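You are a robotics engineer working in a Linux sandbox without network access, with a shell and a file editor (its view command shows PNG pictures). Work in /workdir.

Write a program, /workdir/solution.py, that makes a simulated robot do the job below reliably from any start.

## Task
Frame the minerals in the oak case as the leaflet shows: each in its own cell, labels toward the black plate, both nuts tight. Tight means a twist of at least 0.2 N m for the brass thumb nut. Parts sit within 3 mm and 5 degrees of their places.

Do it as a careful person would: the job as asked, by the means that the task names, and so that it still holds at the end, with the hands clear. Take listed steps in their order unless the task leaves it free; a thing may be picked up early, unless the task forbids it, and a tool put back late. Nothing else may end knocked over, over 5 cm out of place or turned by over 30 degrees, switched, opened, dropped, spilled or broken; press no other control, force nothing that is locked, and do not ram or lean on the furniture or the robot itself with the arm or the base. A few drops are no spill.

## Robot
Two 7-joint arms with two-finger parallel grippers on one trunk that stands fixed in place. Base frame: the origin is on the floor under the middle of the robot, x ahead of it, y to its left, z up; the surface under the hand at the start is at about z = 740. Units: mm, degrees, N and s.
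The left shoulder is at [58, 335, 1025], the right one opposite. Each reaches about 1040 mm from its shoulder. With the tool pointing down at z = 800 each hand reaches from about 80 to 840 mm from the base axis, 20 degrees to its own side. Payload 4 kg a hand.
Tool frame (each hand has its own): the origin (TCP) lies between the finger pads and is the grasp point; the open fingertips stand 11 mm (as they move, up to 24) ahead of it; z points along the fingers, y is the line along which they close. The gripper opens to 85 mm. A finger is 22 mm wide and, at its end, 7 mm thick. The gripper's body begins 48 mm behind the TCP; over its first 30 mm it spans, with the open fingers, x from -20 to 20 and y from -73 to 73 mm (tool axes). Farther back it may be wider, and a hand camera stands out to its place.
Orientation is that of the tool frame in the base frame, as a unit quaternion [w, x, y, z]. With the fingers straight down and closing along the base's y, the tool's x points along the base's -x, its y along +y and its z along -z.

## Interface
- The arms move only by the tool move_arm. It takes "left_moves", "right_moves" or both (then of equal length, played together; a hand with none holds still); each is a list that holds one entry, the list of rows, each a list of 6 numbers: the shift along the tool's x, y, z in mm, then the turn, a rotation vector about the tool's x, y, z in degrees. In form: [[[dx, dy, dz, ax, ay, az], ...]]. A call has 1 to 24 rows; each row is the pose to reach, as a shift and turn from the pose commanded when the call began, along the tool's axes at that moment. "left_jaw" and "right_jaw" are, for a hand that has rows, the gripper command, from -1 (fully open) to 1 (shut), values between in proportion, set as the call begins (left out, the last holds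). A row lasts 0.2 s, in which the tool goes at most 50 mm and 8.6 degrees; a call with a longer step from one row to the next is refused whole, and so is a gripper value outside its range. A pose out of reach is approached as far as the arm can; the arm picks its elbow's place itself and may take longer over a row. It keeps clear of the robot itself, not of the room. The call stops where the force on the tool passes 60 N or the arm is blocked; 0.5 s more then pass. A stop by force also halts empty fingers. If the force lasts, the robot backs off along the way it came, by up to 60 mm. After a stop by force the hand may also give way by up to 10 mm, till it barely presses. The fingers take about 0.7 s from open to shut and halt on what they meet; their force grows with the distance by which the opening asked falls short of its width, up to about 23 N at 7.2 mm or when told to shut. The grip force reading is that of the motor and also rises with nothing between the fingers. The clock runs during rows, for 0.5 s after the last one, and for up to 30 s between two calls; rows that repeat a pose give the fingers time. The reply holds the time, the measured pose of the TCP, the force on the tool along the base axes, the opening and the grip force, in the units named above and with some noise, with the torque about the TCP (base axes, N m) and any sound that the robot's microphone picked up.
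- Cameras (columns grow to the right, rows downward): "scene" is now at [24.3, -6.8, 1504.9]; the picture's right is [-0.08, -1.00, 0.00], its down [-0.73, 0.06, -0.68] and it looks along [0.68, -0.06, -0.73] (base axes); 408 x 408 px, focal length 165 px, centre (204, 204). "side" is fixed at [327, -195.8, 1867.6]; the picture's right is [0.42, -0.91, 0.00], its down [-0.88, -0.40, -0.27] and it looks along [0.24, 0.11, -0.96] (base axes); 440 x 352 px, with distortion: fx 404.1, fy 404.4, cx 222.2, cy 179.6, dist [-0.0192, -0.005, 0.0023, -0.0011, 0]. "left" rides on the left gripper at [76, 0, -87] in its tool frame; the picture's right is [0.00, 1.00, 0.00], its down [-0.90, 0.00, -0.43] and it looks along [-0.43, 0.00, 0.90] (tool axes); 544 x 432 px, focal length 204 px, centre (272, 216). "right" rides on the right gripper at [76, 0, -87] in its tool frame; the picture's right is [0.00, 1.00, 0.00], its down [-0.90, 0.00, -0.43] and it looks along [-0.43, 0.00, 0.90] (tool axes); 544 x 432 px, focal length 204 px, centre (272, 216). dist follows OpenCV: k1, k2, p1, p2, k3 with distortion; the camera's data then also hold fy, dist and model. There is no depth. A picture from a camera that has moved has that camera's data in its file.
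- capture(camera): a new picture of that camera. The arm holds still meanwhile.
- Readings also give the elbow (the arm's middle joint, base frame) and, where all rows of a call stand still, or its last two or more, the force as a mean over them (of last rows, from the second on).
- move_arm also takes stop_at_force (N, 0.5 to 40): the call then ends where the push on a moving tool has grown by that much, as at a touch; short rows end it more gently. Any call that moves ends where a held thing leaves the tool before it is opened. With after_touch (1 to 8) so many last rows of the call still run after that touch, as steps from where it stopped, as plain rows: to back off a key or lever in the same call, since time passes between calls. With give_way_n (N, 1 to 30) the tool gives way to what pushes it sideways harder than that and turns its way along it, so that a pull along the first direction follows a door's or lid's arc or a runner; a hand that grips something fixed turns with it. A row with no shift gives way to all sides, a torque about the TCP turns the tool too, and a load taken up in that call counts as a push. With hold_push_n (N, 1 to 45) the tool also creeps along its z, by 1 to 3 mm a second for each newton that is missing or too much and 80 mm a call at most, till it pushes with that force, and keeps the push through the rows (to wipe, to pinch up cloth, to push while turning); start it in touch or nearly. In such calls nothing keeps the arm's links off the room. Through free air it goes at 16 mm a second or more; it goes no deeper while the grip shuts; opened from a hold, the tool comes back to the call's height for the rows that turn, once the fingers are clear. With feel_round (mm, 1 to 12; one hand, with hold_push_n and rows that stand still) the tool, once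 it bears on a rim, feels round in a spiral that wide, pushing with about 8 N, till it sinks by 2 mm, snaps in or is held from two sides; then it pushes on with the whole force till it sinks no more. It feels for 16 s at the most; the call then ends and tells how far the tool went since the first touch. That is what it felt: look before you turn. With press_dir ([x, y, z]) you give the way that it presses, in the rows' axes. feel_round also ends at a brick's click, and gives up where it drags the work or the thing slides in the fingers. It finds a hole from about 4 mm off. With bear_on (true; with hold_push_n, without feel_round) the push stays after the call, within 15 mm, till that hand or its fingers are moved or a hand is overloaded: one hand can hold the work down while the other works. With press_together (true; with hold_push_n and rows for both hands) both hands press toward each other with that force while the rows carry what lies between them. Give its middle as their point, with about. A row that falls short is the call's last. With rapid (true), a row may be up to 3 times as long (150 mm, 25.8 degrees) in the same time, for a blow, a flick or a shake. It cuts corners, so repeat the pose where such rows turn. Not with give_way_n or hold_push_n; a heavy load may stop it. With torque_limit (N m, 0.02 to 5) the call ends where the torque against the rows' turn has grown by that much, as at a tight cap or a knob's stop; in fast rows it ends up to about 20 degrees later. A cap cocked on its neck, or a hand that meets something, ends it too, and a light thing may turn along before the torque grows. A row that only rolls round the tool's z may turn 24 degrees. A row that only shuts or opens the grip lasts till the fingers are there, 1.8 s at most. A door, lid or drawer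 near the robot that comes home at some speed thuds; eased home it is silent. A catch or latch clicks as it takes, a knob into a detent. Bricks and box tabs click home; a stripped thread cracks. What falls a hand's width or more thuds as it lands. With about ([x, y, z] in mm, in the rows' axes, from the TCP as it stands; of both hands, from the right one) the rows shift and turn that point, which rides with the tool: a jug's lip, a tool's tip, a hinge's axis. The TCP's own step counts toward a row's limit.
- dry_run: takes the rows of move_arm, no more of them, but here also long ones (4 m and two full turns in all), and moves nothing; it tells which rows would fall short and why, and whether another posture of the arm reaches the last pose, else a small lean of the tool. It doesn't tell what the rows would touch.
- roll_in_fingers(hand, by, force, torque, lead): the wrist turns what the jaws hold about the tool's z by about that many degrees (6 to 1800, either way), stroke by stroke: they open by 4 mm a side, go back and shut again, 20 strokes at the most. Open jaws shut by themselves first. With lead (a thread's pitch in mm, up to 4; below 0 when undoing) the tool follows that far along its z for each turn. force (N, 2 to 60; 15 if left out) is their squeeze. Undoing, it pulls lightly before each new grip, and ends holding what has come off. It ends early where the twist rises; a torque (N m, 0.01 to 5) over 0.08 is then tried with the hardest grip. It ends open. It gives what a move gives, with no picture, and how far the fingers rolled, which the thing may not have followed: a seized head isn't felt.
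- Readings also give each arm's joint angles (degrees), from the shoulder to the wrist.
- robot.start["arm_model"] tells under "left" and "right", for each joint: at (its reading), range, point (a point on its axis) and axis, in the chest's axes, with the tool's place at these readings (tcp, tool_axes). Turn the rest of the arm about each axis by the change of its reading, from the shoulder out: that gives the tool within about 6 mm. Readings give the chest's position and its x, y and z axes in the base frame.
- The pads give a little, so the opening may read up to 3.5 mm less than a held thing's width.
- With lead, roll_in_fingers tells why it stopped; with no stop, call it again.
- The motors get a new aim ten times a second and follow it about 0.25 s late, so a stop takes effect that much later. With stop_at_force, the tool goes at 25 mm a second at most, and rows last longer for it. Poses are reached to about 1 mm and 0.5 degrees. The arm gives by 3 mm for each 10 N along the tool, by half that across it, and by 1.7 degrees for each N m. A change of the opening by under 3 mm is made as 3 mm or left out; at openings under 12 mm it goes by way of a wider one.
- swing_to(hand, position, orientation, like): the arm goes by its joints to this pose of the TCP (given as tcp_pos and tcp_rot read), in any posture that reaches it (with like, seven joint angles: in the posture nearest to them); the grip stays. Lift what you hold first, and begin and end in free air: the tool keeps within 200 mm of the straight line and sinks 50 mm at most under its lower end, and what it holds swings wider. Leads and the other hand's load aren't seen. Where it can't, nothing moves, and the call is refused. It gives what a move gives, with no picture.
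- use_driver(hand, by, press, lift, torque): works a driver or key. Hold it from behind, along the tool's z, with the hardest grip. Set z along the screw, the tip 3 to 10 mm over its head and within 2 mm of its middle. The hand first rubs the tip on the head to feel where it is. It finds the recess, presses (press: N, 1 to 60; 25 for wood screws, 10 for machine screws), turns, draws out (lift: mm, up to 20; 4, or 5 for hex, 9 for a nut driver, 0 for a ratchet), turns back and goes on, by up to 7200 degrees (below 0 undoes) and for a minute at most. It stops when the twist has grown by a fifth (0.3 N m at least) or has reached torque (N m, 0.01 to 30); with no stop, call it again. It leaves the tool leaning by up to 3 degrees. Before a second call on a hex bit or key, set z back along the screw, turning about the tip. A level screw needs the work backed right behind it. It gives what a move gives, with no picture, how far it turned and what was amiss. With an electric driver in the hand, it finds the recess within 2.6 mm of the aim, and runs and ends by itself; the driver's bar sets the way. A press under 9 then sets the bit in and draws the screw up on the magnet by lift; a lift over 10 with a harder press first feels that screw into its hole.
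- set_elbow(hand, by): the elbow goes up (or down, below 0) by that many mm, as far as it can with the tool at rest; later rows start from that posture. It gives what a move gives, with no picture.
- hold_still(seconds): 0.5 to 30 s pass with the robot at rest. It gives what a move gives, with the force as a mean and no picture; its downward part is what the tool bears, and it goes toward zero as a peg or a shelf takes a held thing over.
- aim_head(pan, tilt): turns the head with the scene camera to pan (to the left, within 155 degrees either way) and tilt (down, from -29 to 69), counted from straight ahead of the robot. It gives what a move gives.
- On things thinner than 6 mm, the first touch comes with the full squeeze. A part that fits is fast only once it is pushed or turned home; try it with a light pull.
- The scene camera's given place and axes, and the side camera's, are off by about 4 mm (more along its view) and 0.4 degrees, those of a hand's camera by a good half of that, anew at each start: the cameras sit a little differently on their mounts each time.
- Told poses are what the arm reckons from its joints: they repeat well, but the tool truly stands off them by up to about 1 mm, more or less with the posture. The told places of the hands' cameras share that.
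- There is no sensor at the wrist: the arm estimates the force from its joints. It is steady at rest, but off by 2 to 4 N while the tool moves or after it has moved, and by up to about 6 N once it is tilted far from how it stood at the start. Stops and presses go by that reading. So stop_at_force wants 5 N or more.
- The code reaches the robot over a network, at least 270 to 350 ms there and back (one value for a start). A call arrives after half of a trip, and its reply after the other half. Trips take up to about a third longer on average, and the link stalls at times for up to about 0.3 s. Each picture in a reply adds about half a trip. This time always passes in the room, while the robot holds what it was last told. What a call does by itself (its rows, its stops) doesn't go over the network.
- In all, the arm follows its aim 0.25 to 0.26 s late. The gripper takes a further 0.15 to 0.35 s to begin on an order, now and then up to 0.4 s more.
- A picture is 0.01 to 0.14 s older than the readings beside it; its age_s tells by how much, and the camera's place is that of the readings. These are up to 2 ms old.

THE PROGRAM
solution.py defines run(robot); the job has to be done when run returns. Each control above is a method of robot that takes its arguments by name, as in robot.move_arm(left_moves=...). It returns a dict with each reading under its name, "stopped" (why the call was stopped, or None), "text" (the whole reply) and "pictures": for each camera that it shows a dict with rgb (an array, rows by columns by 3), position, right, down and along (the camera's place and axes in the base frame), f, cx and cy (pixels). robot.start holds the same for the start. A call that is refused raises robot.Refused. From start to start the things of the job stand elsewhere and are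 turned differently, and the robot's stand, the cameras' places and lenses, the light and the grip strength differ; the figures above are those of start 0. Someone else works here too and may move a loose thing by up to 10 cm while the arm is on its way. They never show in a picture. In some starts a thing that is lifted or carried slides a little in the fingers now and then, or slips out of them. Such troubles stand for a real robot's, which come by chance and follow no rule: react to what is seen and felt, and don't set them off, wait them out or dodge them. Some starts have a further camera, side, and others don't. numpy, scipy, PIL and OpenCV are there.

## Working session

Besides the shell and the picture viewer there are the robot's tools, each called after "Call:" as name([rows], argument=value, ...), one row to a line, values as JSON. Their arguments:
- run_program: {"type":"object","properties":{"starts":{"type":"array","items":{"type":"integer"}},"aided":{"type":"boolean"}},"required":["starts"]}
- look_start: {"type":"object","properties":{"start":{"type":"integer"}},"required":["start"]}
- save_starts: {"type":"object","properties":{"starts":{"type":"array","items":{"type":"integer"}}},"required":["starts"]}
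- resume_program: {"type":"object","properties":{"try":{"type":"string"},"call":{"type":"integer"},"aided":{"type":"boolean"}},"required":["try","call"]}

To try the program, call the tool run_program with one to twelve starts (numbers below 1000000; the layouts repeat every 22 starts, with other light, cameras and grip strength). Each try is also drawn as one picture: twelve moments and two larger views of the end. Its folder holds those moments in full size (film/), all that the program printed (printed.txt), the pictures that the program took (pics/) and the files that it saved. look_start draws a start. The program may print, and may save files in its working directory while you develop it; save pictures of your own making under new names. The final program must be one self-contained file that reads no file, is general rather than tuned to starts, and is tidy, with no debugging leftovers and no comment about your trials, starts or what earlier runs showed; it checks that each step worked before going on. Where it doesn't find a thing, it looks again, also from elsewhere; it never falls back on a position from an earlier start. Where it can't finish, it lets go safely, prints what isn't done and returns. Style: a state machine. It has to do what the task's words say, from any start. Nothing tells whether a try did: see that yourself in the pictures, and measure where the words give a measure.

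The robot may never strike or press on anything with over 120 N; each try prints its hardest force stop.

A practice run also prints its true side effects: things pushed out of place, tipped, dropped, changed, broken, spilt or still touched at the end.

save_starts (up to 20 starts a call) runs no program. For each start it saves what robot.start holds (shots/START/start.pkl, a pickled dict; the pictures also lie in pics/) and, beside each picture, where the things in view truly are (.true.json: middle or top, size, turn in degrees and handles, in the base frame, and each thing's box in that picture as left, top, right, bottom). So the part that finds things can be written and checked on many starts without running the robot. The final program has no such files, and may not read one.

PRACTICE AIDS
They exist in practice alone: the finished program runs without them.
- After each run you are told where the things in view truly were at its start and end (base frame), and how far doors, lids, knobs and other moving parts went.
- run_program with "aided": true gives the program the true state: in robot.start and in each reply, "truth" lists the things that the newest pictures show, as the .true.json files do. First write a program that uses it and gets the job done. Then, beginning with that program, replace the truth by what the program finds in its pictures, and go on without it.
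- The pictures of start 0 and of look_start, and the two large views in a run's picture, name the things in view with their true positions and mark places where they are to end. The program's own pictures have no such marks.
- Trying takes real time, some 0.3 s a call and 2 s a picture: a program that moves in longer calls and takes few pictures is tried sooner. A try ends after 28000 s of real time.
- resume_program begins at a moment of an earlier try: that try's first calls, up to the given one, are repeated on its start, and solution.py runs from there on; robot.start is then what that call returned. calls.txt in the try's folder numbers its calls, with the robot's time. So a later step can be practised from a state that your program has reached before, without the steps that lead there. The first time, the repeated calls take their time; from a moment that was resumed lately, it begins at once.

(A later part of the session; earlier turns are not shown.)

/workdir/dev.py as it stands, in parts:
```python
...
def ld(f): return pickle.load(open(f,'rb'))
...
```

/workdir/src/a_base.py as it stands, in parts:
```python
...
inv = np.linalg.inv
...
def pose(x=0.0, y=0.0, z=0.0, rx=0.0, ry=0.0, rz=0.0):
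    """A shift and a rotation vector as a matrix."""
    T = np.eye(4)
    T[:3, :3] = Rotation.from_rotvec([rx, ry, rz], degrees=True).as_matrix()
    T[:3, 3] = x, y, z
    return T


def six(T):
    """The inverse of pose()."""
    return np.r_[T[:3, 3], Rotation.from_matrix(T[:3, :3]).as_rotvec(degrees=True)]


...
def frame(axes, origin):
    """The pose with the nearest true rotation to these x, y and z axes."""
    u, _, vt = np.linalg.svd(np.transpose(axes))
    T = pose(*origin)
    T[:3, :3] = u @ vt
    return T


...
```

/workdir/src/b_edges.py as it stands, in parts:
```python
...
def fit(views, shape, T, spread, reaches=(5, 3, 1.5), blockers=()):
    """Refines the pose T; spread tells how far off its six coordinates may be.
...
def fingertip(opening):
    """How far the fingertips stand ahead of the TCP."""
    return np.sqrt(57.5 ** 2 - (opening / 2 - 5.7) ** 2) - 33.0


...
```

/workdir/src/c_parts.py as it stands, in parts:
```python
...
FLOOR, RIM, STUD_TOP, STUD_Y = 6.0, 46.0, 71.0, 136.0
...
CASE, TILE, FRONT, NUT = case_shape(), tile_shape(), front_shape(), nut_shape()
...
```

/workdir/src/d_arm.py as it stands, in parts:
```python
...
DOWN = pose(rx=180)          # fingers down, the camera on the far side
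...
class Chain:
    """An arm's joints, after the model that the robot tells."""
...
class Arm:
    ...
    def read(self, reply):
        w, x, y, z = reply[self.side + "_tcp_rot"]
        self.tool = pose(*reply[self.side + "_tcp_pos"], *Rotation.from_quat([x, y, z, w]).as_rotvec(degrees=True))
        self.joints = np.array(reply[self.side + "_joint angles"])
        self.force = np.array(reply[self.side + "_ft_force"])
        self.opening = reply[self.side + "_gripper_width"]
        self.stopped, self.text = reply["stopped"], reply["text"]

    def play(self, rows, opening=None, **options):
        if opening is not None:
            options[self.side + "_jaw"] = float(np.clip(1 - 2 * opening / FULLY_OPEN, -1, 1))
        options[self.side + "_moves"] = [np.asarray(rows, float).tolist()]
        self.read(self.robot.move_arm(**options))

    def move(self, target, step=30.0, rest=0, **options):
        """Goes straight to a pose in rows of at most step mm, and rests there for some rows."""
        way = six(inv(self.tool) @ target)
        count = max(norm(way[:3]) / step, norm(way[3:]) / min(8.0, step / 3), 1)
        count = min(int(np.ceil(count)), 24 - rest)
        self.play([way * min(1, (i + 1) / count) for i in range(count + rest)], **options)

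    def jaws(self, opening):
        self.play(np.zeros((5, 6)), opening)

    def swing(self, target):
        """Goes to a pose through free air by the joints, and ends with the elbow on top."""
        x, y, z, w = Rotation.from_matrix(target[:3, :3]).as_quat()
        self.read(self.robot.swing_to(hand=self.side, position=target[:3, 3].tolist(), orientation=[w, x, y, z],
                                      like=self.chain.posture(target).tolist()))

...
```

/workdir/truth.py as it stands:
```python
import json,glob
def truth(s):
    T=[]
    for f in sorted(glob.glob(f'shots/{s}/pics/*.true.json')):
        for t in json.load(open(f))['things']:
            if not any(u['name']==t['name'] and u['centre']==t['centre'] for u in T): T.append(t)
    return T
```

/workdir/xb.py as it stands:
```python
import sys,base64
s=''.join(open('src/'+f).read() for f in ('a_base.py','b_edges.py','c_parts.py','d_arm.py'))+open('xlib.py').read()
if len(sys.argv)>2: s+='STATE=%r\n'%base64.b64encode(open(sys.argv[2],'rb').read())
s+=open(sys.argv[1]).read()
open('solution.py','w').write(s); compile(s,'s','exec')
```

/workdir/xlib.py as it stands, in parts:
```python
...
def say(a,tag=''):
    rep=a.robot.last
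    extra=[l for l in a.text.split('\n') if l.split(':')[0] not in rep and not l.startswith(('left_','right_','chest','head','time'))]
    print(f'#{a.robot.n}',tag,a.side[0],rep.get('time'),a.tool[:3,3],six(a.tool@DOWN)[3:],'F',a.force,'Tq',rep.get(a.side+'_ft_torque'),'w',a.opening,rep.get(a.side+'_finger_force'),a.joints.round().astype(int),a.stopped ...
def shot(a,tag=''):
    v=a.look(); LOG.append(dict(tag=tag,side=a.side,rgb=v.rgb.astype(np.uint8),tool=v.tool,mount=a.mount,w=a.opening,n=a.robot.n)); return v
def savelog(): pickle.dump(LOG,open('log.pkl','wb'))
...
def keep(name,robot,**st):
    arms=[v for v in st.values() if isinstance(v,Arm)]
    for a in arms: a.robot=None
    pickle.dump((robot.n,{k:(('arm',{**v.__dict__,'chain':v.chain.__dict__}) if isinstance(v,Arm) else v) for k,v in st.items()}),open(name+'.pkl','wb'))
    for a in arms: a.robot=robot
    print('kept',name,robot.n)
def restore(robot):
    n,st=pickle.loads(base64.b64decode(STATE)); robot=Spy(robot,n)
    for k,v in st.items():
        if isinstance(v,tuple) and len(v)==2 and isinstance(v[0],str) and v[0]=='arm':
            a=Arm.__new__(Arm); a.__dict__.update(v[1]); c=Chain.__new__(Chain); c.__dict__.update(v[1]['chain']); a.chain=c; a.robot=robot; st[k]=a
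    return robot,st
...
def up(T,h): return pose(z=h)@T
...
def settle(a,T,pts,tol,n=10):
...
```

```bash
cd /workdir; head -12 runs/024_start2/printed.txt | cut -c1-300; sed -n 38,60p runs/024_start2/calls.txt; sed -n 38,60p runs/023_start2/calls.txt; ls runs/024_start2/pics | head -30
```

```text
#56 hover r 126.5 [661.8 -23.3 850.3] [0.   0.11 9.06] F [-0.9  0.1  0.1] Tq [0.1, -0.15, -0.02] w 0.0 17.7 [ 27  61   0  41   0  78 -18]  
     [0.03 0.05 3.22 0.01 0.11 0.07] [0.1, -0.15, -0.02]
#57 touch r 128.8 [662.1 -22.9 843.8] [0.   0.11 9.06] F [-1.2  0.4  3. ] Tq [-0.03, -0.21, 0.05] w 0.0 11.9 [ 27  62   0  42   0  77 -18] stopped in row 7 (right hand): the force on the tool changed by as much as was asked; the commanded pose now lies on the row's line, as far along as the tool got
     [ 0.39  0.4  -3.28  0.01  0.11  0.07] [-0.03, -0.21, 0.05]
#59 roll r 131.6 [662.2 -22.8 843.8] [0.   0.11 9.06] F [-1.1  0.4  2.5] Tq [0.02, -0.23, 0.04] w 0.0 17.8 [ 27  62   0  42   0  77 -18] the jaws are shut, and hold nothing 
     [ 0.5   0.48 -3.28  0.01  0.11  0.07] [0.02, -0.23, 0.04]
['fingers rolled: 0.0', 'strokes: 0', 'stopped: the jaws are shut, and hold nothing']
#61 roll r 134.4 [662.2 -22.9 843.8] [0.   0.11 9.06] F [-1.   0.4  2.5] Tq [0.01, -0.24, 0.04] w 0.0 17.4 [ 27  62   0  42   0  77 -18] the jaws are shut, and hold nothing 
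     [ 0.49  0.38 -3.28  0.01  0.11  0.07] [0.01, -0.24, 0.04]
['fingers rolled: 0.0', 'strokes: 0', 'stopped: the jaws are shut, and hold nothing']
#63 roll r 137.2 [662.2 -22.8 843.8] [0.   0.11 9.06] F [-1.   0.4  2.4] Tq [0.03, -0.2, 0.04] w 0.0 17.7 [ 27  62   0  42   0  77 -18] the jaws are shut, and hold nothing 
     [ 0.5   0.48 -3.28  0.01  0.11  0.07] [0.03, -0.2, 0.04]
38 94.9 s move_arm
39 95.3 s capture
40 99.1 s swing_to
41 100.4 s hold_still
42 102.9 s move_arm
43 106.3 s swing_to
44 106.6 s capture
45 108.8 s move_arm
46 109.1 s capture
47 111.5 s move_arm
48 113.9 s move_arm
49 115.6 s move_arm
50 115.9 s capture
51 118.2 s swing_to
52 119.8 s move_arm
53 120.2 s capture
54 122.8 s move_arm
55 125.2 s move_arm
56 126.5 s hold_still
57 128.8 s move_arm
58 129.1 s capture
59 131.6 s roll_in_fingers
60 131.9 s capture
38 94.9 s move_arm
39 95.3 s capture
40 99.1 s swing_to
41 100.4 s hold_still
42 102.9 s move_arm
43 106.3 s swing_to
44 106.6 s capture
45 108.8 s move_arm
46 109.1 s capture
47 111.5 s move_arm
48 113.9 s move_arm
49 117.3 s move_arm
50 117.7 s capture
51 119.8 s swing_to
52 121.4 s move_arm
53 121.8 s capture
54 124.4 s move_arm
55 126.8 s move_arm
56 127.2 s capture
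57 130.2 s move_arm
58 130.7 s capture
59 142.5 s move_arm
60 142.8 s capture
080_right.json
080_right.png
082_right.json
082_right.png
085_right.json
085_right.png
087_right.json
087_right.png
089_right.json
089_right.png
```

View /workdir/runs/024_start2/film.png

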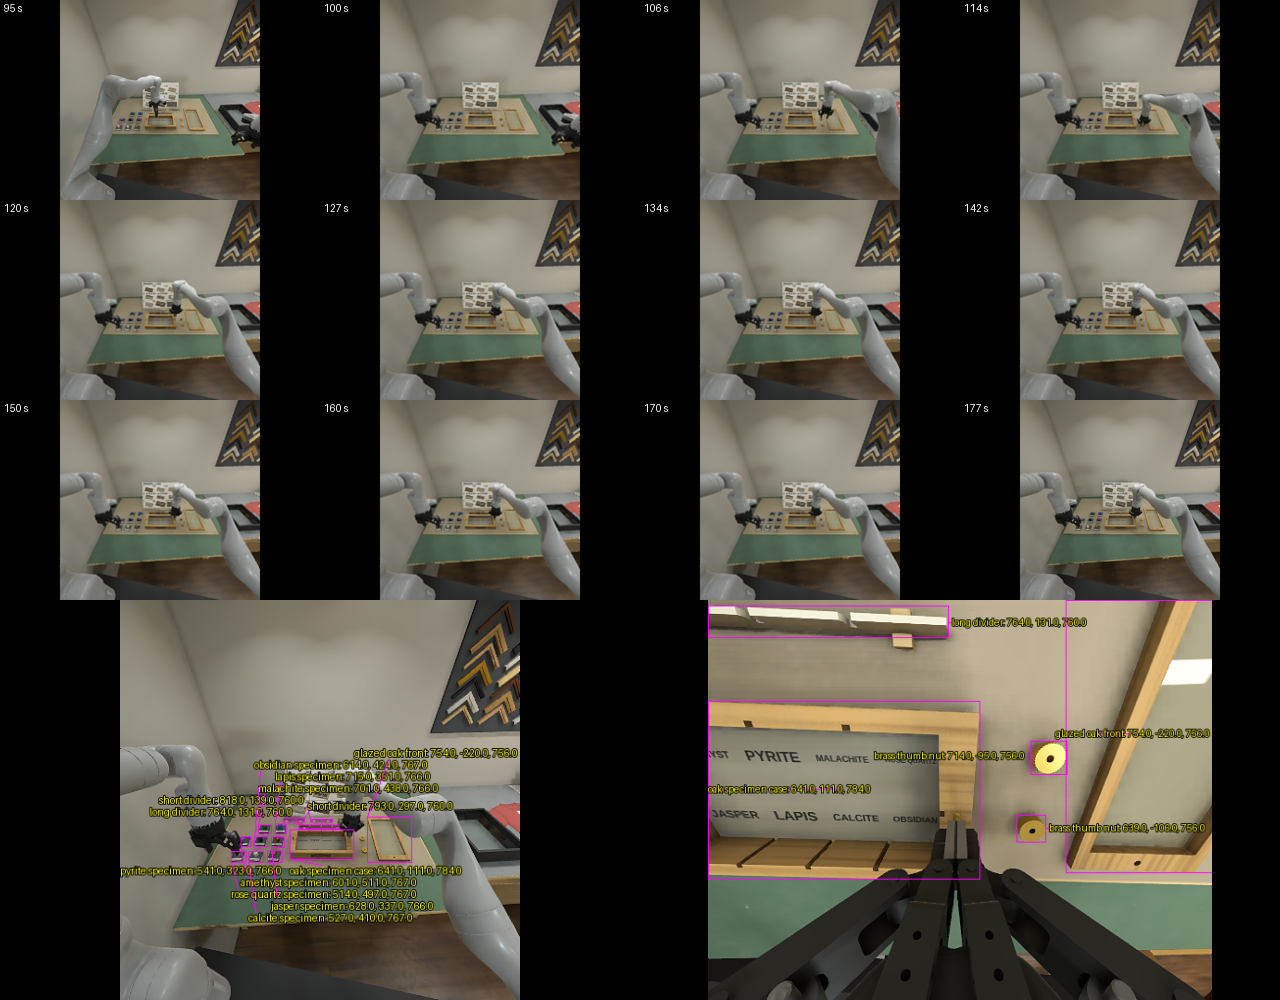

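```bash
cd /workdir; cat > x4.py <<'E'
def run(robot):
    robot,st=restore(robot); L,R,C=st['L'],st['R'],st['Cr']; R.read(robot.hold_still(seconds=.5))
    a=R
    def w(tag): print(tag,robot.last['time'],six(inv(S)@a.tool@held), a.force,robot.last['right_ft_torque'],a.opening,a.stopped or '')
    P=st['things']['brass thumb nut14']; H=pose(z=5)@DOWN@pose(z=-fingertip(26))
    for k in range(3):
        a.jaws(45); a.swing(up(P@H,110)); v=shot(a,'nut'); P,sh=fit([v],NUT,P,(3,3,0,0,0,0)); print('fit1',six(P),sh)
        a.move(up(P@H,30),rest=3); v=shot(a,'nut'); P,sh=fit([v],NUT,P,(1,1,0,0,0,0)); print('fit2',six(P),sh)
        a.move(P@H,step=8,rest=1,stop_at_force=10); a.jaws(0); say(a,'shut')
        a.move(up(a.tool,100),step=10,rest=2); say(a,'lift'); v=shot(a,'held'); N,sh=fit([v],NUT,v.tool@inv(H),(1,1,0,0,0,0)); held=inv(v.tool)@N; print('held',six(H@held),sh)
        if a.opening>20: break
    S=C@pose(y=-STUD_Y,z=STUD_TOP)
    a.swing(up(S,40)@inv(held)); a.move(up(S,25)@inv(held),rest=3); v=shot(a,'stud')
    C,s=fit([v],CASE,C,(1,1,.4,0,0,.3),(3,1.5)); print(six(C),s); S=C@pose(y=-STUD_Y,z=STUD_TOP)
    for off in ((2,0),(1.5,0),(1,0),(0,1.5),(0,1),(-1.5,0),(-1,0),(0,-1.5),(0,-1),(0,0)):
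        settle(a,up(S@pose(*off),4)@inv(held),held[None,:3,3],.3,4)
        w('hover'+str(off))
        a.move(up(a.tool,-12),step=1.5,stop_at_force=5); w('   touch')
        if off!=(0,0): a.move(up(S@pose(*off),6)@inv(held),step=3)
    shot(a,'touch')
    for i in range(4):
        a.read(robot.roll_in_fingers(hand='right',by=1800,force=15,torque=.35,lead=1.0)); w('roll'); print([l for l in a.text.split('\n')][-3:]); shot(a,'rolled')
        if a.stopped and 'twist' in a.stopped: break
    keep('s2t',robot,L=L,R=R,C=C,things=st['things'],held=held,S=S)
    a.jaws(0); w('shut')
    for i in range(8):
        a.play([[0,0,0,0,0,1]]*4); w('turn+')
    a.jaws(40); a.jaws(0); w('regrip')
    for i in range(10):
        a.play([[0,0,0,0,0,-1]]*4); w('turn-')
    savelog()
E
python3 xb.py x4.py s2cal.pkl
```

```text
(no output)
```

Call:
resume_program(try="008_start2", call=40)

```text
start 2: the program ran to its end; ended at 502 s after 87 calls; force stops 0; side effects: mc nut1 is still touched; picture: runs/025_start2/film.png
truly, at the start (base frame, mm): oak specimen case middle [641.0, 111.0, 784.0], turned -81.0 degrees; long divider middle [764.0, 131.0, 760.0], turned -81.0 degrees; short divider middle [793.0, 297.0, 760.0], turned -81.0 degrees; short divider middle [818.0, 139.0, 760.0], turned -81.0 degrees; short divider middle [843.0, -19.0, 760.0], turned -81.0 degrees; amethyst specimen middle [601.0, 511.0, 767.0], turned -78.0 degrees; pyrite specimen middle [541.0, 323.0, 766.0], turned -85.0 degrees; malachite specimen middle [701.0, 438.0, 766.0], turned -79.0 degrees; rose quartz specimen middle [514.0, 497.0, 767.0], turned -76.0 degrees; jasper specimen middle [628.0, 337.0, 766.0], turned -83.0 degrees; lapis specimen middle [715.0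, 351.0, 766.0], turned -77.0 degrees; calcite specimen middle [527.0, 410.0, 767.0], turned -86.0 degrees; obsidian specimen middle [614.0, 424.0, 767.0], turned -80.0 degrees; glazed oak front middle [754.0, -220.0, 756.0], turned 9.0 degrees; brass thumb nut middle [640.0, -107.0, 756.0], turned -81.0 degrees; brass thumb nut middle [714.0, -95.0, 756.0], turned -81.0 degrees
truly, at the end (base frame, mm): oak specimen case middle [641.0, 110.0, 784.0], turned -81.0 degrees; long divider middle [764.0, 131.0, 760.0], turned -81.0 degrees; short divider middle [793.0, 297.0, 760.0], turned -81.0 degrees; short divider middle [818.0, 139.0, 760.0], turned -81.0 degrees; short divider middle [843.0, -19.0, 760.0], turned -81.0 degrees; amethyst specimen middle [601.0, 511.0, 767.0], turned -78.0 degrees; pyrite specimen middle [541.0, 323.0, 766.0], turned -85.0 degrees; malachite specimen middle [701.0, 438.0, 766.0], turned -79.0 degrees; rose quartz specimen middle [514.0, 497.0, 767.0], turned -76.0 degrees; jasper specimen middle [628.0, 337.0, 766.0], turned -83.0 degrees; lapis specimen middle [715.0, 351.0, 766.0], turned -77.0 degrees; calcite specimen middle [527.0, 410.0, 767.0], turned -86.0 degrees; obsidian specimen middle [614.0, 424.0, 767.0], turned -80.0 degrees; glazed oak front middle [754.0, -220.0, 756.0], turned 9.0 degrees; brass thumb nut middle [662.0, -24.0, 816.0], turned -80.0 degrees; brass thumb nut middle [714.0, -95.0, 756.0], turned -81.0 degrees
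8.9 
['head pan, tilt: [9.5, 38.3]', 'fingers rolled: 720.0', 'strokes: 5']
roll 406.7 [   0.72   -0.17   -9.08    0.37    0.75 -150.73] [-1.3  0.4 -0.3] [-0.01, -0.22, -0.12] 38.9 
['head pan, tilt: [9.5, 38.3]', 'fingers rolled: 720.0', 'strokes: 5']
roll 465.0 [ -0.13  -0.7   -8.98   1.04  -0.08 -33.84] [-1.7 -0.7  1.3] [0.26, -0.3, 0.0] 39.2 the twist at the wrist rose to the torque asked for
['fingers rolled: 383.0', 'strokes: 5', 'stopped: the twist at the wrist rose to the torque asked for']
kept s2t 106
shut 467.7 [ -0.13  -0.7   -9.08   1.04  -0.08 -33.84] [-1.7 -0.5  1.4] [0.22, -0.31, 0.0] 26.0 
turn+ 469.4 [ -0.07  -0.72  -9.08   1.03  -0.2  -34.56] [-2.  -0.6  1. ] [0.22, -0.34, 0.16] 26.0 
turn+ 471.0 [ -0.08  -0.77  -9.08   0.92  -0.19 -35.84] [-2.1 -0.6  1. ] [0.25, -0.35, 0.1] 26.0 
turn+ 472.6 [ -0.07  -0.77  -9.08   0.92  -0.19 -36.56] [-1.  -0.7  1.1] [0.23, -0.2, 0.12] 26.0 
turn+ 474.3 [ -0.05  -0.67  -9.08   0.92  -0.19 -37.73] [-0.8 -0.6  1.8] [0.26, -0.15, 0.13] 26.0 
turn+ 475.9 [ -0.04  -0.67  -9.08   0.92  -0.19 -38.56] [-0.7 -1.1  2.4] [0.33, -0.12, 0.12] 26.0 
turn+ 477.5 [ -0.13  -0.66  -9.08   0.92  -0.19 -39.51] [-1.5 -0.9  3.4] [0.35, -0.29, 0.08] 26.0 
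turn+ 479.1 [ -0.1   -0.73  -9.08   0.8   -0.3  -40.7 ] [-1.8 -0.7  3.1] [0.28, -0.32, 0.07] 26.0 
turn+ 480.8 [ -0.09  -0.73  -9.08   0.8   -0.3  -41.54] [-1.4 -0.8  3.1] [0.28, -0.38, 0.08] 25.5 
regrip 485.5 [ -0.11  -0.7   -9.08   1.04  -0.2  -41.79] [-1.6 -1.5  2.8] [0.41, -0.36, 0.0] 25.5 
turn- 487.1 [ -0.11  -0.7   -9.08   1.04  -0.2  -41.18] [-1.3 -1.   2.8] [0.33, -0.36, -0.24] 26.0 
turn- 488.7 [ -0.12  -0.7   -9.08   1.04  -0.2  -40.34] [-1.5 -0.5  3.2] [0.31, -0.36, -0.23] 26.0 
turn- 490.3 [ -0.24  -0.61  -9.08   0.94   0.04 -39.04] [-2.4 -0.2  3.5] [0.21, -0.44, -0.19] 26.0 
turn- 492.0 [ -0.17  -0.72  -9.08   0.94   0.04 -38.34] [-2.3 -0.1  3.6] [0.18, -0.49, -0.18] 26.0 
turn- 493.6 [ -0.28  -0.67  -9.08   0.82   0.05 -37.04] [-3.4  0.6  3.4] [0.1, -0.56, -0.12] 26.0 
turn- 495.4 [ -0.19  -0.68  -9.08   0.82   0.05 -36.31] [-3.   0.3  2.9] [0.13, -0.6, -0.15] 26.0 
turn- 497.0 [ -0.17  -0.66  -9.08   0.92  -0.19 -35.03] [-3.3  1.   3.4] [0.08, -0.61, -0.15] 26.0 
turn- 498.7 [ -0.09  -0.77  -9.08   0.92  -0.19 -34.31] [-2.3  1.3  3.3] [0.0, -0.52, -0.12] 26.0 
turn- 500.3 [ -0.15  -0.75  -9.08   0.93  -0.07 -33.14] [-2.8  0.4  2.3] [0.08, -0.57, -0.16] 26.0 
turn- 501.9 [ -0.24  -0.64  -9.08   0.93  -0.07 -32.34] [-2.4 -0.1  2.1] [0.22, -0.44, -0.12] 26.0
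```

```bash
cd /workdir; head -50 runs/025_start2/printed.txt | cut -c1-230
```

```text
fit1 [ 639.47 -107.03  749.      0.      0.      9.  ] 0.7083333333333334
fit2 [ 639.3  -107.17  749.      0.      0.      9.  ] 0.9305555555555556
#48 shut r 113.7 [ 639.5 -107.   778.2] [0.11 0.11 8.83] F [-2.5 -1.9  0.6] Tq [0.34, -0.54, 0.13] w 26.0 22.1 [ 21  57  -1  64   0  58 -12]  
#49 lift r 117.0 [ 639.5 -106.9  878.2] [0.11 0.11 8.83] F [-3.1  1.   1.5] Tq [-0.06, -0.45, -0.13] w 26.0 21.8 [ 21  51  -1  59   0  71 -12]  
held [-0.25  0.12  0.   -0.   -0.    0.  ] 0.46153846153846156
[640.33 111.05 748.75   0.     0.     9.02] 0.9024390243902439
  settled 2 0.24
hover(2, 0) 126.4 [2.24 0.   3.62 0.24 0.1  0.04] [-1.8 -1.1  2.7] [0.28, -0.31, -0.01] 26.0 
   touch 128.6 [ 2.03 -0.06  0.22  0.24  0.1   0.04] [-2.8 -0.8  3.1] [0.27, -0.42, 0.0] 26.0 stopped in row 7 (right hand): the force on the tool changed by as much as was asked; the commanded pose now lies on the row's line, as 
  settled 1 0.03
hover(1.5, 0) 132.4 [ 1.49  0.02  4.52  0.23 -0.02  0.04] [-2.9  0.9  1.9] [0.13, -0.53, 0.02] 26.0 
   touch 134.7 [ 1.85 -0.03  0.02  0.22 -0.13  0.04] [-2.5  2.3  2.6] [-0.12, -0.38, 0.04] 26.0 stopped in row 7 (right hand): the force on the tool changed by as much as was asked; the commanded pose now lies on the row's line, a
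  settled 4 0.16
hover(1, 0) 145.7 [ 0.86  0.07  3.92  0.11 -0.12  0.16] [0.3 0.3 2.3] [0.1, -0.1, 0.0] 26.0 
   touch 147.8 [ 1.3   0.31  0.02  0.11 -0.12  0.16] [-0.3 -1.2  2.6] [0.3, -0.23, 0.0] 26.0 stopped in row 6 (right hand): the force on the tool changed by as much as was asked; the commanded pose now lies on the row's line, as f
  settled 1 0.18
hover(0, 1.5) 151.4 [-0.02  1.32  3.82  0.11 -0.01  0.16] [-0.2  1.   0.4] [-0.06, -0.25, -0.19] 26.0 
   touch 153.6 [ 0.51  1.44 -0.08  0.11 -0.01  0.16] [0.4 1.1 2. ] [-0.08, -0.13, -0.16] 26.0 stopped in row 7 (right hand): the force on the tool changed by as much as was asked; the commanded pose now lies on the row's line, as 
  settled 2 0.17
hover(0, 1) 159.8 [ 0.16  0.97  3.62 -0.36 -0.2  -0.19] [-0.8 -1.3  2.7] [0.27, -0.21, 0.07] 26.0 
   touch 162.1 [ 0.26  0.64 -0.48 -0.35 -0.09 -0.07] [-1.7 -1.4  2.4] [0.13, -0.26, 0.1] 26.0 stopped in row 7 (right hand): the force on the tool changed by as much as was asked; the commanded pose now lies on the row's line, as 
  settled 4 0.55
hover(-1.5, 0) 173.2 [-1.44  0.54  3.92  0.1  -0.24  0.16] [-2.5 -0.3  0.9] [0.26, -0.48, 0.1] 26.0 
   touch 176.1 [-1.75 -0.12 -4.88  0.1  -0.24  0.16] [-1.2  0.4  2.1] [0.2, -0.2, 0.1] 26.0 stopped in row 8 (right hand): the force on the tool changed by as much as was asked; the commanded pose now lies on the row's line, as fa
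  settled 1 0.12
hover(-1, 0) 180.3 [-1.1   0.07  3.72 -0.13 -0.22  0.04] [-3.3  1.   1.5] [0.05, -0.57, -0.04] 26.0 
   touch 183.1 [-1.7  -0.55 -4.78 -0.13 -0.22  0.04] [-3.   1.7  4.4] [-0.15, -0.44, -0.08] 26.0 stopped in row 9 (right hand): the force on the tool changed by as much as was asked; the commanded pose now lies on the row's line, 
  settled 3 0.25
hover(0, -1.5) 192.0 [-0.15 -1.7   3.72  0.12  0.11  0.04] [-2.6 -0.1  1.7] [0.27, -0.47, -0.03] 26.0 
   touch 194.0 [ 0.19 -1.45  0.22  0.12  0.11  0.04] [-2.7 -0.3  4.1] [0.35, -0.49, -0.01] 26.0 stopped in row 6 (right hand): the force on the tool changed by as much as was asked; the commanded pose now lies on the row's line, a
  settled 4 0.54
hover(0, -1) 204.9 [-0.25 -0.52  4.32 -0.01 -0.11  0.16] [-1.5  0.3  3.3] [0.04, -0.21, 0.07] 26.0 
   touch 207.9 [-0.72 -0.34 -4.78 -0.01 -0.11  0.16] [-0.7 -0.5  3.8] [0.26, -0.3, 0.05] 26.0 stopped in row 9 (right hand): the force on the tool changed by as much as was asked; the commanded pose now lies on the row's line, as 
  settled 3 0.22
hover(0, 0) 216.8 [-0.14  0.17  4.22 -0.01 -0.11 -0.07] [-1.5 -0.6  1. ] [0.14, -0.33, -0.1] 26.0 
   touch 219.5 [ 0.05 -0.57 -4.58 -0.01 -0.11 -0.07] [-2.6 -0.8  5.9] [0.03, -0.2, -0.04] 26.0 
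roll 282.7 [   0.22   -0.83   -6.98   -0.58    0.51 -149.86] [-1.4 -0.5  1.9] [0.12, -0.21, -0.02] 39.2 
['head pan, tilt: [9.5, 38.3]', 'fingers rolled: 870.0', 'strokes: 6']
roll 343.1 [   0.64   -0.56   -8.58   -0.06    1.25 -150.33] [-0.1  0.4  1.7] [0.14, -0.08, -0.05] 38.9 
['head pan, tilt: [9.5, 38.3]', 'fingers rolled: 720.0', 'strokes: 5']
roll 406.7 [   0.72   -0.17   -9.08    0.37    0.75 -150.73] [-1.3  0.4 -0.3] [-0.01, -0.22, -0.12] 38.9 
['head pan, tilt: [9.5, 38.3]', 'fingers rolled: 720.0', 'strokes: 5']
roll 465.0 [ -0.13  -0.7   -8.98   1.04  -0.08 -33.84] [-1.7 -0.7  1.3] [0.26, -0.3, 0.0] 39.2 the twist at the wrist rose to the torque asked for
['fingers rolled: 383.0', 'strokes: 5', 'stopped: the twist at the wrist rose to the torque asked for']
kept s2t 106
shut 467.7 [ -0.13  -0.7   -9.08   1.04  -0.08 -33.84] [-1.7 -0.5  1.4] [0.22, -0.31, 0.0] 26.0 
turn+ 469.4 [ -0.07  -0.72  -9.08   1.03  -0.2  -34.56] [-2.  -0.6  1. ] [0.22, -0.34, 0.16] 26.0 
turn+ 471.0 [ -0.08  -0.77  -9.08   0.92  -0.19 -35.84] [-2.1 -0.6  1. ] [0.25, -0.35, 0.1] 26.0 
turn+ 472.6 [ -0.07  -0.77  -9.08   0.92  -0.19 -36.56] [-1.  -0.7  1.1] [0.23, -0.2, 0.12] 26.0 
turn+ 474.3 [ -0.05  -0.67  -9.08   0.92  -0.19 -37.73] [-0.8 -0.6  1.8] [0.26, -0.15, 0.13] 26.0 
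```

```bash
cd /workdir; cat > x4.py <<'E'
def run(robot):
    robot,st=restore(robot); L,R,C=st['L'],st['R'],st['Cr']; R.read(robot.hold_still(seconds=.5))
    a=R
    def w(tag): print(tag,robot.last['time'],six(inv(S)@a.tool@held), robot.last['right_ft_torque'][2],a.opening,(a.stopped or '')[:90],[l for l in a.text.split('\n') if 'rolled' in l or 'sound' in l])
    def tr():
        shot(a); print('      ',[(t['name'][:5],t['centre'],t['yaw']) for t in robot.last['truth'] if t['name'][:5] in('brass','oak s') and t['centre'][2]>780])
    P=st['things']['brass thumb nut14']; H=pose(z=5)@DOWN@pose(z=-fingertip(26))
    for k in range(3):
        a.jaws(45); a.swing(up(P@H,110)); v=shot(a,'nut'); P,sh=fit([v],NUT,P,(3,3,0,0,0,0))
        a.move(up(P@H,30),rest=3); v=shot(a,'nut'); P,sh=fit([v],NUT,P,(1,1,0,0,0,0))
        a.move(P@H,step=8,rest=1,stop_at_force=10); a.jaws(0)
        a.move(up(a.tool,100),step=10,rest=2); say(a,'lift'); v=shot(a,'held'); N,sh=fit([v],NUT,v.tool@inv(H),(1,1,0,0,0,0)); held=inv(v.tool)@N; print('held',six(H@held),sh)
        if a.opening>20: break
    S=C@pose(y=-STUD_Y,z=STUD_TOP)
    a.swing(up(S,40)@inv(held)); a.move(up(S,25)@inv(held),rest=3); v=shot(a,'stud')
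    C,s=fit([v],CASE,C,(1,1,.4,0,0,.3),(3,1.5)); print(six(C),s); S=C@pose(y=-STUD_Y,z=STUD_TOP)
    for off in ((-.5,-.3),(-1.5,0),(0,-1.5),(0,1),(1,0)):
        settle(a,up(S@pose(*off),4)@inv(held),held[None,:3,3],.3,4)
        a.move(up(a.tool,-12),step=1.5,stop_at_force=5); w('   touch')
        if six(inv(S)@a.tool@held)[2]<-3: break
        a.move(up(S@pose(*off),6)@inv(held),step=3)
    tr(); print([t for t in robot.last['truth'] if t['name'][:5]=='brass'][0])
    for i in range(6):
        a.read(robot.roll_in_fingers(hand='right',by=1800,force=15,torque=.05,lead=1.0)); w('roll'); tr()
        if a.stopped: break
    for tq in (.1,.15,.2,.25,.35,.5,.5,.8,.8):
        a.read(robot.roll_in_fingers(hand='right',by=180,force=15,torque=tq,lead=1.0)); w('roll %g'%tq); tr()
    a.move(up(a.tool,40))
    savelog()
E
python3 xb.py x4.py s2cal.pkl
```

```text
(no output)
```

Call:
resume_program(try="008_start2", call=40, aided=true)

```text
start 2: the program ran to its end; ended at 556 s after 56 calls; force stops 0; side effects: none; picture: runs/026_start2/film.png
truly, at the start (base frame, mm): oak specimen case middle [641.0, 111.0, 784.0], turned -81.0 degrees; long divider middle [764.0, 131.0, 760.0], turned -81.0 degrees; short divider middle [793.0, 297.0, 760.0], turned -81.0 degrees; short divider middle [818.0, 139.0, 760.0], turned -81.0 degrees; short divider middle [843.0, -19.0, 760.0], turned -81.0 degrees; amethyst specimen middle [601.0, 511.0, 767.0], turned -78.0 degrees; pyrite specimen middle [541.0, 323.0, 766.0], turned -85.0 degrees; malachite specimen middle [701.0, 438.0, 766.0], turned -79.0 degrees; rose quartz specimen middle [514.0, 497.0, 767.0], turned -76.0 degrees; jasper specimen middle [628.0, 337.0, 766.0], turned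 -83.0 degrees; lapis specimen middle [715.0, 351.0, 766.0], turned -77.0 degrees; calcite specimen middle [527.0, 410.0, 767.0], turned -86.0 degrees; obsidian specimen middle [614.0, 424.0, 767.0], turned -80.0 degrees; glazed oak front middle [754.0, -220.0, 756.0], turned 9.0 degrees; brass thumb nut middle [640.0, -107.0, 756.0], turned -81.0 degrees; brass thumb nut middle [714.0, -95.0, 756.0], turned -81.0 degrees
truly, at the end (base frame, mm): oak specimen case middle [640.0, 110.0, 784.0], turned -81.0 degrees; long divider middle [764.0, 131.0, 760.0], turned -81.0 degrees; short divider middle [793.0, 297.0, 760.0], turned -81.0 degrees; short divider middle [818.0, 139.0, 760.0], turned -81.0 degrees; short divider middle [843.0, -19.0, 760.0], turned -81.0 degrees; amethyst specimen middle [601.0, 511.0, 767.0], turned -78.0 degrees; pyrite specimen middle [541.0, 323.0, 766.0], turned -85.0 degrees; malachite specimen middle [701.0, 438.0, 766.0], turned -79.0 degrees; rose quartz specimen middle [514.0, 497.0, 767.0], turned -76.0 degrees; jasper specimen middle [628.0, 337.0, 766.0], turned -83.0 degrees; lapis specimen middle [715.0, 351.0, 766.0], turned -77.0 degrees; calcite specimen middle [527.0, 410.0, 767.0], turned -86.0 degrees; obsidian specimen middle [614.0, 424.0, 767.0], turned -80.0 degrees; glazed oak front middle [754.0, -220.0, 756.0], turned 9.0 degrees; brass thumb nut middle [661.0, -24.0, 816.0], turned -74.0 degrees; brass thumb nut middle [714.0, -95.0, 756.0], turned -81.0 degrees
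'brass', [661.0, -24.0, 821.0], -40.0)]
roll 281.4 [ -0.09  -0.97  -5.97   0.49   0.31 -38.21] -0.04 39.2  ['fingers rolled: 429.0']
       [('oak s', [640.0, 110.0, 784.0], -81.0), ('brass', [661.0, -24.0, 819.0], -103.0)]
roll 342.5 [  -0.69   -0.84   -6.67    0.05    0.62 -148.68] -0.02 38.1  ['fingers rolled: 650.0']
       [('oak s', [640.0, 110.0, 784.0], -81.0), ('brass', [661.0, -24.0, 818.0], -31.0)]
roll 395.9 [-0.09 -0.83 -7.37  0.35  0.09 11.48] 0.05 38.1 the twist at the wrist rose to the torque asked for ['fingers rolled: 372.0']
       [('oak s', [640.0, 110.0, 784.0], -81.0), ('brass', [661.0, -24.0, 817.0], -52.0)]
roll 0.1 408.8 [-0.07 -0.86 -7.37  0.35  0.09  8.69] 0.03 38.1 the twist at the wrist rose to the torque asked for ['fingers rolled: 2.0']
       [('oak s', [640.0, 110.0, 784.0], -81.0), ('brass', [661.0, -24.0, 817.0], -55.0)]
roll 0.15 421.2 [-0.25 -0.88 -7.47  0.35  0.09  2.45] -0.09 38.4 the twist at the wrist rose to the torque asked for ['fingers rolled: 2.0']
       [('oak s', [640.0, 110.0, 784.0], -81.0), ('brass', [661.0, -24.0, 817.0], -61.0)]
roll 0.2 434.2 [-0.39 -0.91 -7.47  0.36  0.2  -3.3 ] -0.03 38.4 the twist at the wrist rose to the torque asked for ['fingers rolled: 2.0']
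       [('oak s', [640.0, 110.0, 784.0], -81.0), ('brass', [661.0, -24.0, 816.0], -67.0)]
roll 0.25 446.6 [ -0.55  -0.84  -7.47   0.36   0.2  -10.52] -0.15 38.4 the twist at the wrist rose to the torque asked for ['fingers rolled: 1.0']
       [('oak s', [640.0, 110.0, 784.0], -81.0), ('brass', [661.0, -24.0, 816.0], -74.0)]
roll 0.35 470.6 [  0.    -1.14  -7.67   0.13   0.22 -10.29] -0.17 38.4  ['fingers rolled: 180.0']
       [('oak s', [640.0, 110.0, 784.0], -81.0), ('brass', [661.0, -24.0, 816.0], -74.0)]
roll 0.5 492.4 [  0.02  -0.68  -7.67   0.26   0.33 -10.41] 0.03 38.4  ['fingers rolled: 180.0']
       [('oak s', [640.0, 110.0, 784.0], -81.0), ('brass', [661.0, -24.0, 816.0], -74.0)]
roll 0.5 514.1 [ -0.11  -0.89  -7.57   0.6    0.3  -10.29] 0.0 38.4  ['fingers rolled: 180.0']
       [('oak s', [640.0, 110.0, 784.0], -81.0), ('brass', [661.0, -24.0, 816.0], -74.0)]
roll 0.8 534.4 [ -0.43  -1.06  -7.47   0.35   0.09 -10.75] -0.12 38.4  ['fingers rolled: 180.0']
       [('oak s', [640.0, 110.0, 784.0], -81.0), ('brass', [661.0, -24.0, 816.0], -74.0)]
roll 0.8 554.1 [ -0.19  -1.14  -7.37   0.48   0.19 -10.75] -0.03 38.4  ['fingers rolled: 180.0']
       [('oak s', [640.0, 110.0, 784.0], -81.0), ('brass', [661.0, -24.0, 816.0], -74.0)]
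```

```bash
cd /workdir; head -18 runs/026_start2/printed.txt | cut -c1-330
```

```text
#49 lift r 117.0 [ 639.3 -107.   877.9] [0.11 0.11 8.83] F [-2.6  1.   1.4] Tq [-0.06, -0.37, -0.14] w 26.0 21.8 [ 21  50  -1  59   0  71 -12]  
held [ 0.52  0.08 -0.   -0.   -0.    0.  ] 0.5576923076923077
[639.98 110.87 748.54   0.     0.     9.03] 0.9038461538461539
  settled 4 0.59
   touch 133.2 [-0.93  0.13  1.03  0.34 -0.03  0.03] -0.02 26.0 stopped in row 6 (right hand): the force on the tool changed by as much as was asked; the  []
  settled 2 0.3
   touch 141.3 [-1.43  0.42  1.03  0.33 -0.14  0.14] 0.02 26.0 stopped in row 6 (right hand): the force on the tool changed by as much as was asked; the  []
  settled 4 0.22
   touch 154.9 [-0.19 -0.49 -3.67 -0.23  0.02  0.03] 0.05 25.5 stopped in row 8 (right hand): the force on the tool changed by as much as was asked; the  []
       [('oak s', [640.0, 110.0, 784.0], -81.0), ('brass', [661.0, -24.0, 822.0], -74.0)]
{'name': 'brass thumb nut', 'centre': [661.0, -24.0, 822.0], 'size': [26.0, 25.0, 15.0], 'yaw': -74.0, 'tilt': 0, 'foot_top_z': [815.0, 830.0]}
roll 214.4 [  -0.57   -0.87   -5.47    0.35    0.44 -150.49] -0.03 39.5  ['fingers rolled: 690.0']
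       [('oak s', [640.0, 110.0, 784.0], -81.0), ('brass', [661.0, -24.0, 821.0], -40.0)]
roll 281.4 [ -0.09  -0.97  -5.97   0.49   0.31 -38.21] -0.04 39.2  ['fingers rolled: 429.0']
       [('oak s', [640.0, 110.0, 784.0], -81.0), ('brass', [661.0, -24.0, 819.0], -103.0)]
roll 342.5 [  -0.69   -0.84   -6.67    0.05    0.62 -148.68] -0.02 38.1  ['fingers rolled: 650.0']
       [('oak s', [640.0, 110.0, 784.0], -81.0), ('brass', [661.0, -24.0, 818.0], -31.0)]
roll 395.9 [-0.09 -0.83 -7.37  0.35  0.09 11.48] 0.05 38.1 the twist at the wrist rose to the torque asked for ['fingers rolled: 372.0']
```

```bash
cd /workdir; ls shots; python3 -c "
exec(open('dev.py').read())
from truth import truth
import os
for s in sorted(map(int,os.listdir('shots'))):
    T=truth(s); st=ld(f'shots/{s}/start.pkl')
    c=[t for t in T if t['name'].startswith('oak spec')][0]
    print(s,c['centre'],c['yaw']+90,len(T),st['chest position'],st['left_tcp_pos'],st['right_tcp_pos'],list(st['pictures']))
ch=Chain(st['arm_model']['left'],frame(st['chest axes'],st['chest position'])); print(ch.wrist,ch.length,ch.limits,ch.shoulder)
print(T[5])
"
```

```text
0
1
10
11
12
13
14
15
16
17
18
19
2
20
21
22
23
24
25
3
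4
44
45
5
6
7
8
9
0 [563.0, -104.0, 784.0] 1.0 16 [-0.1, -0.0, 1024.6] [496.1, 222.3, 1051.9] [431.5, -160.4, 1052.6] ['scene', 'right', 'left', 'side']
1 [546.0, -33.0, 784.0] -2.0 16 [-0.1, 0.1, 1024.8] [426.1, 172.7, 1107.7] [438.8, -138.2, 1071.3] ['scene', 'right', 'left', 'side']
2 [641.0, 111.0, 784.0] 9.0 16 [0.1, -0.0, 1024.9] [548.0, 515.7, 1002.0] [374.2, -37.0, 1098.7] ['scene', 'right', 'left', 'side']
3 [560.0, -52.0, 784.0] 4.0 16 [-0.2, 0.0, 1024.8] [431.4, 159.7, 1070.8] [424.8, -176.2, 1071.2] ['scene', 'right', 'left', 'side']
4 [546.0, -133.0, 784.0] -1.0 16 [0.0, 0.1, 1024.8] [447.9, 104.0, 1048.5] [474.6, -265.0, 1005.1] ['scene', 'right', 'left', 'side']
5 [536.0, -76.0, 784.0] -4.0 16 [0.0, -0.3, 1024.8] [492.3, 230.0, 1043.9] [425.1, -174.6, 1090.6] ['scene', 'right', 'left', 'side']
6 [575.0, -107.0, 784.0] -2.0 16 [-0.2, -0.0, 1024.7] [439.0, 138.5, 1058.7] [488.7, -236.5, 1052.9] ['scene', 'right', 'left', 'side']
7 [556.0, -62.0, 784.0] 4.0 16 [-0.0, 0.1, 1024.7] [486.3, 243.7, 1039.5] [491.9, -231.6, 1010.5] ['scene', 'right', 'left', 'side']
8 [603.0, -32.0, 784.0] -13.0 16 [0.1, -0.1, 1024.8] [489.6, 236.0, 1067.7] [419.3, -188.1, 1086.7] ['scene', 'right', 'left', 'side']
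9 [606.0, -47.0, 784.0] -2.0 16 [0.1, -0.2, 1024.7] [499.3, 214.1, 1006.1] [508.5, -190.9, 1044.6] ['scene', 'right', 'left', 'side']
10 [580.0, 38.0, 784.0] 7.0 16 [0.0, -0.1, 1024.8] [499.9, 378.3, 1080.2] [452.3, -82.3, 1091.2] ['scene', 'right', 'left', 'side']
11 [562.0, -66.0, 784.0] 7.0 16 [-0.2, -0.1, 1024.9] [485.8, 244.2, 1050.0] [438.6, -140.0, 1099.0] ['scene', 'right', 'left', 'side']
12 [568.0, -82.0, 784.0] -4.0 16 [-0.2, 0.0, 1024.7] [418.4, 192.3, 1105.5] [420.5, -186.4, 1068.1] ['scene', 'right', 'left', 'side']
13 [593.0, -171.0, 784.0] -5.0 16 [-0.1, 0.0, 1024.8] [444.5, 118.4, 1049.0] [488.0, -240.6, 1006.4] ['scene', 'right', 'left', 'side']
14 [582.0, -71.0, 784.0] 1.0 16 [-0.1, 0.0, 1024.8] [514.6, 175.2, 1036.3] [428.2, -167.1, 1079.2] ['scene', 'right', 'left', 'side']
15 [561.0, -51.0, 784.0] -3.0 16 [-0.0, -0.1, 1025.0] [405.1, 217.5, 1099.7] [508.8, -191.3, 1039.9] ['scene', 'right', 'left', 'side']
16 [576.0, -52.0, 784.0] -11.0 16 [0.0, -0.1, 1024.7] [426.7, 171.1, 1075.2] [501.0, -209.6, 1002.6] ['scene', 'right', 'left', 'side']
17 [587.0, -118.0, 784.0] -1.0 16 [0.0, 0.0, 1024.7] [426.9, 171.5, 1107.5] [410.7, -206.8, 1081.1] ['scene', 'right', 'left', 'side']
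18 [530.0, -116.0, 784.0] -10.0 16 [0.0, 0.1, 1024.7] [510.0, 188.9, 1027.0] [473.8, -266.3, 1083.5] ['scene', 'right', 'left', 'side']
19 [579.0, -140.0, 784.0] 0.0 16 [-0.0, -0.1, 1024.8] [434.4, 150.9, 1051.9] [484.9, -245.4, 1065.6] ['scene', 'right', 'left', 'side']
20 [565.0, 28.0, 784.0] 6.0 16 [-0.1, -0.0, 1024.7] [473.5, 266.6, 1033.7] [445.2, -117.3, 1063.7] ['scene', 'right', 'left', 'side']
21 [591.0, -118.0, 784.0] -5.0 16 [-0.1, -0.2, 1024.9] [426.0, 172.1, 1106.5] [501.6, -210.6, 1015.3] ['scene', 'right', 'left', 'side']
22 [563.0, -104.0, 784.0] 1.0 16 [0.0, 0.1, 1024.9] [505.9, 198.3, 1019.1] [397.3, -231.3, 1100.7] ['scene', 'right', 'left', 'side']
23 [546.0, -33.0, 784.0] -2.0 16 [0.0, 0.0, 1024.8] [460.7, 287.8, 1096.6] [423.5, -178.9, 1077.7] ['scene', 'right', 'left', 'side']
24 [641.0, 111.0, 784.0] 9.0 16 [0.1, 0.1, 1024.9] [416.4, 349.4, 1106.2] [452.0, -85.1, 1027.0] ['scene', 'right', 'left', 'side']
25 [560.0, -52.0, 784.0] 4.0 16 [0.0, 0.2, 1024.9] [417.5, 192.7, 1099.4] [518.9, -162.5, 1033.6] ['scene', 'right', 'left', 'side']
44 [563.0, -104.0, 784.0] 1.0 16 [0.1, -0.2, 1024.8] [441.1, 128.5, 1104.8] [423.0, -178.3, 1084.1] ['scene', 'right', 'left', 'side']
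45 [546.0, -33.0, 784.0] -2.0 16 [0.1, -0.1, 1024.8] [456.2, 294.6, 1103.1] [519.4, -160.4, 1033.4] ['scene', 'right', 'left', 'side']
[   0.11    0.11 -309.5 ] 735.2507388498792 [[-175.  175.]
 [-126.  126.]
 [-175.  175.]
 [   2.  145.]
 [-175.  175.]
 [-117.  117.]
 [-175.  175.]] [  64.5   332.82 1024.8 ]
{'name': 'amethyst specimen', 'centre': [581.0, 367.0, 767.0], 'size': [55.0, 55.0, 37.0], 'yaw': -89.0, 'tilt': 0, 'foot_top_z': [749.0, 786.0], 'box': [290, 202, 315, 225]}
```

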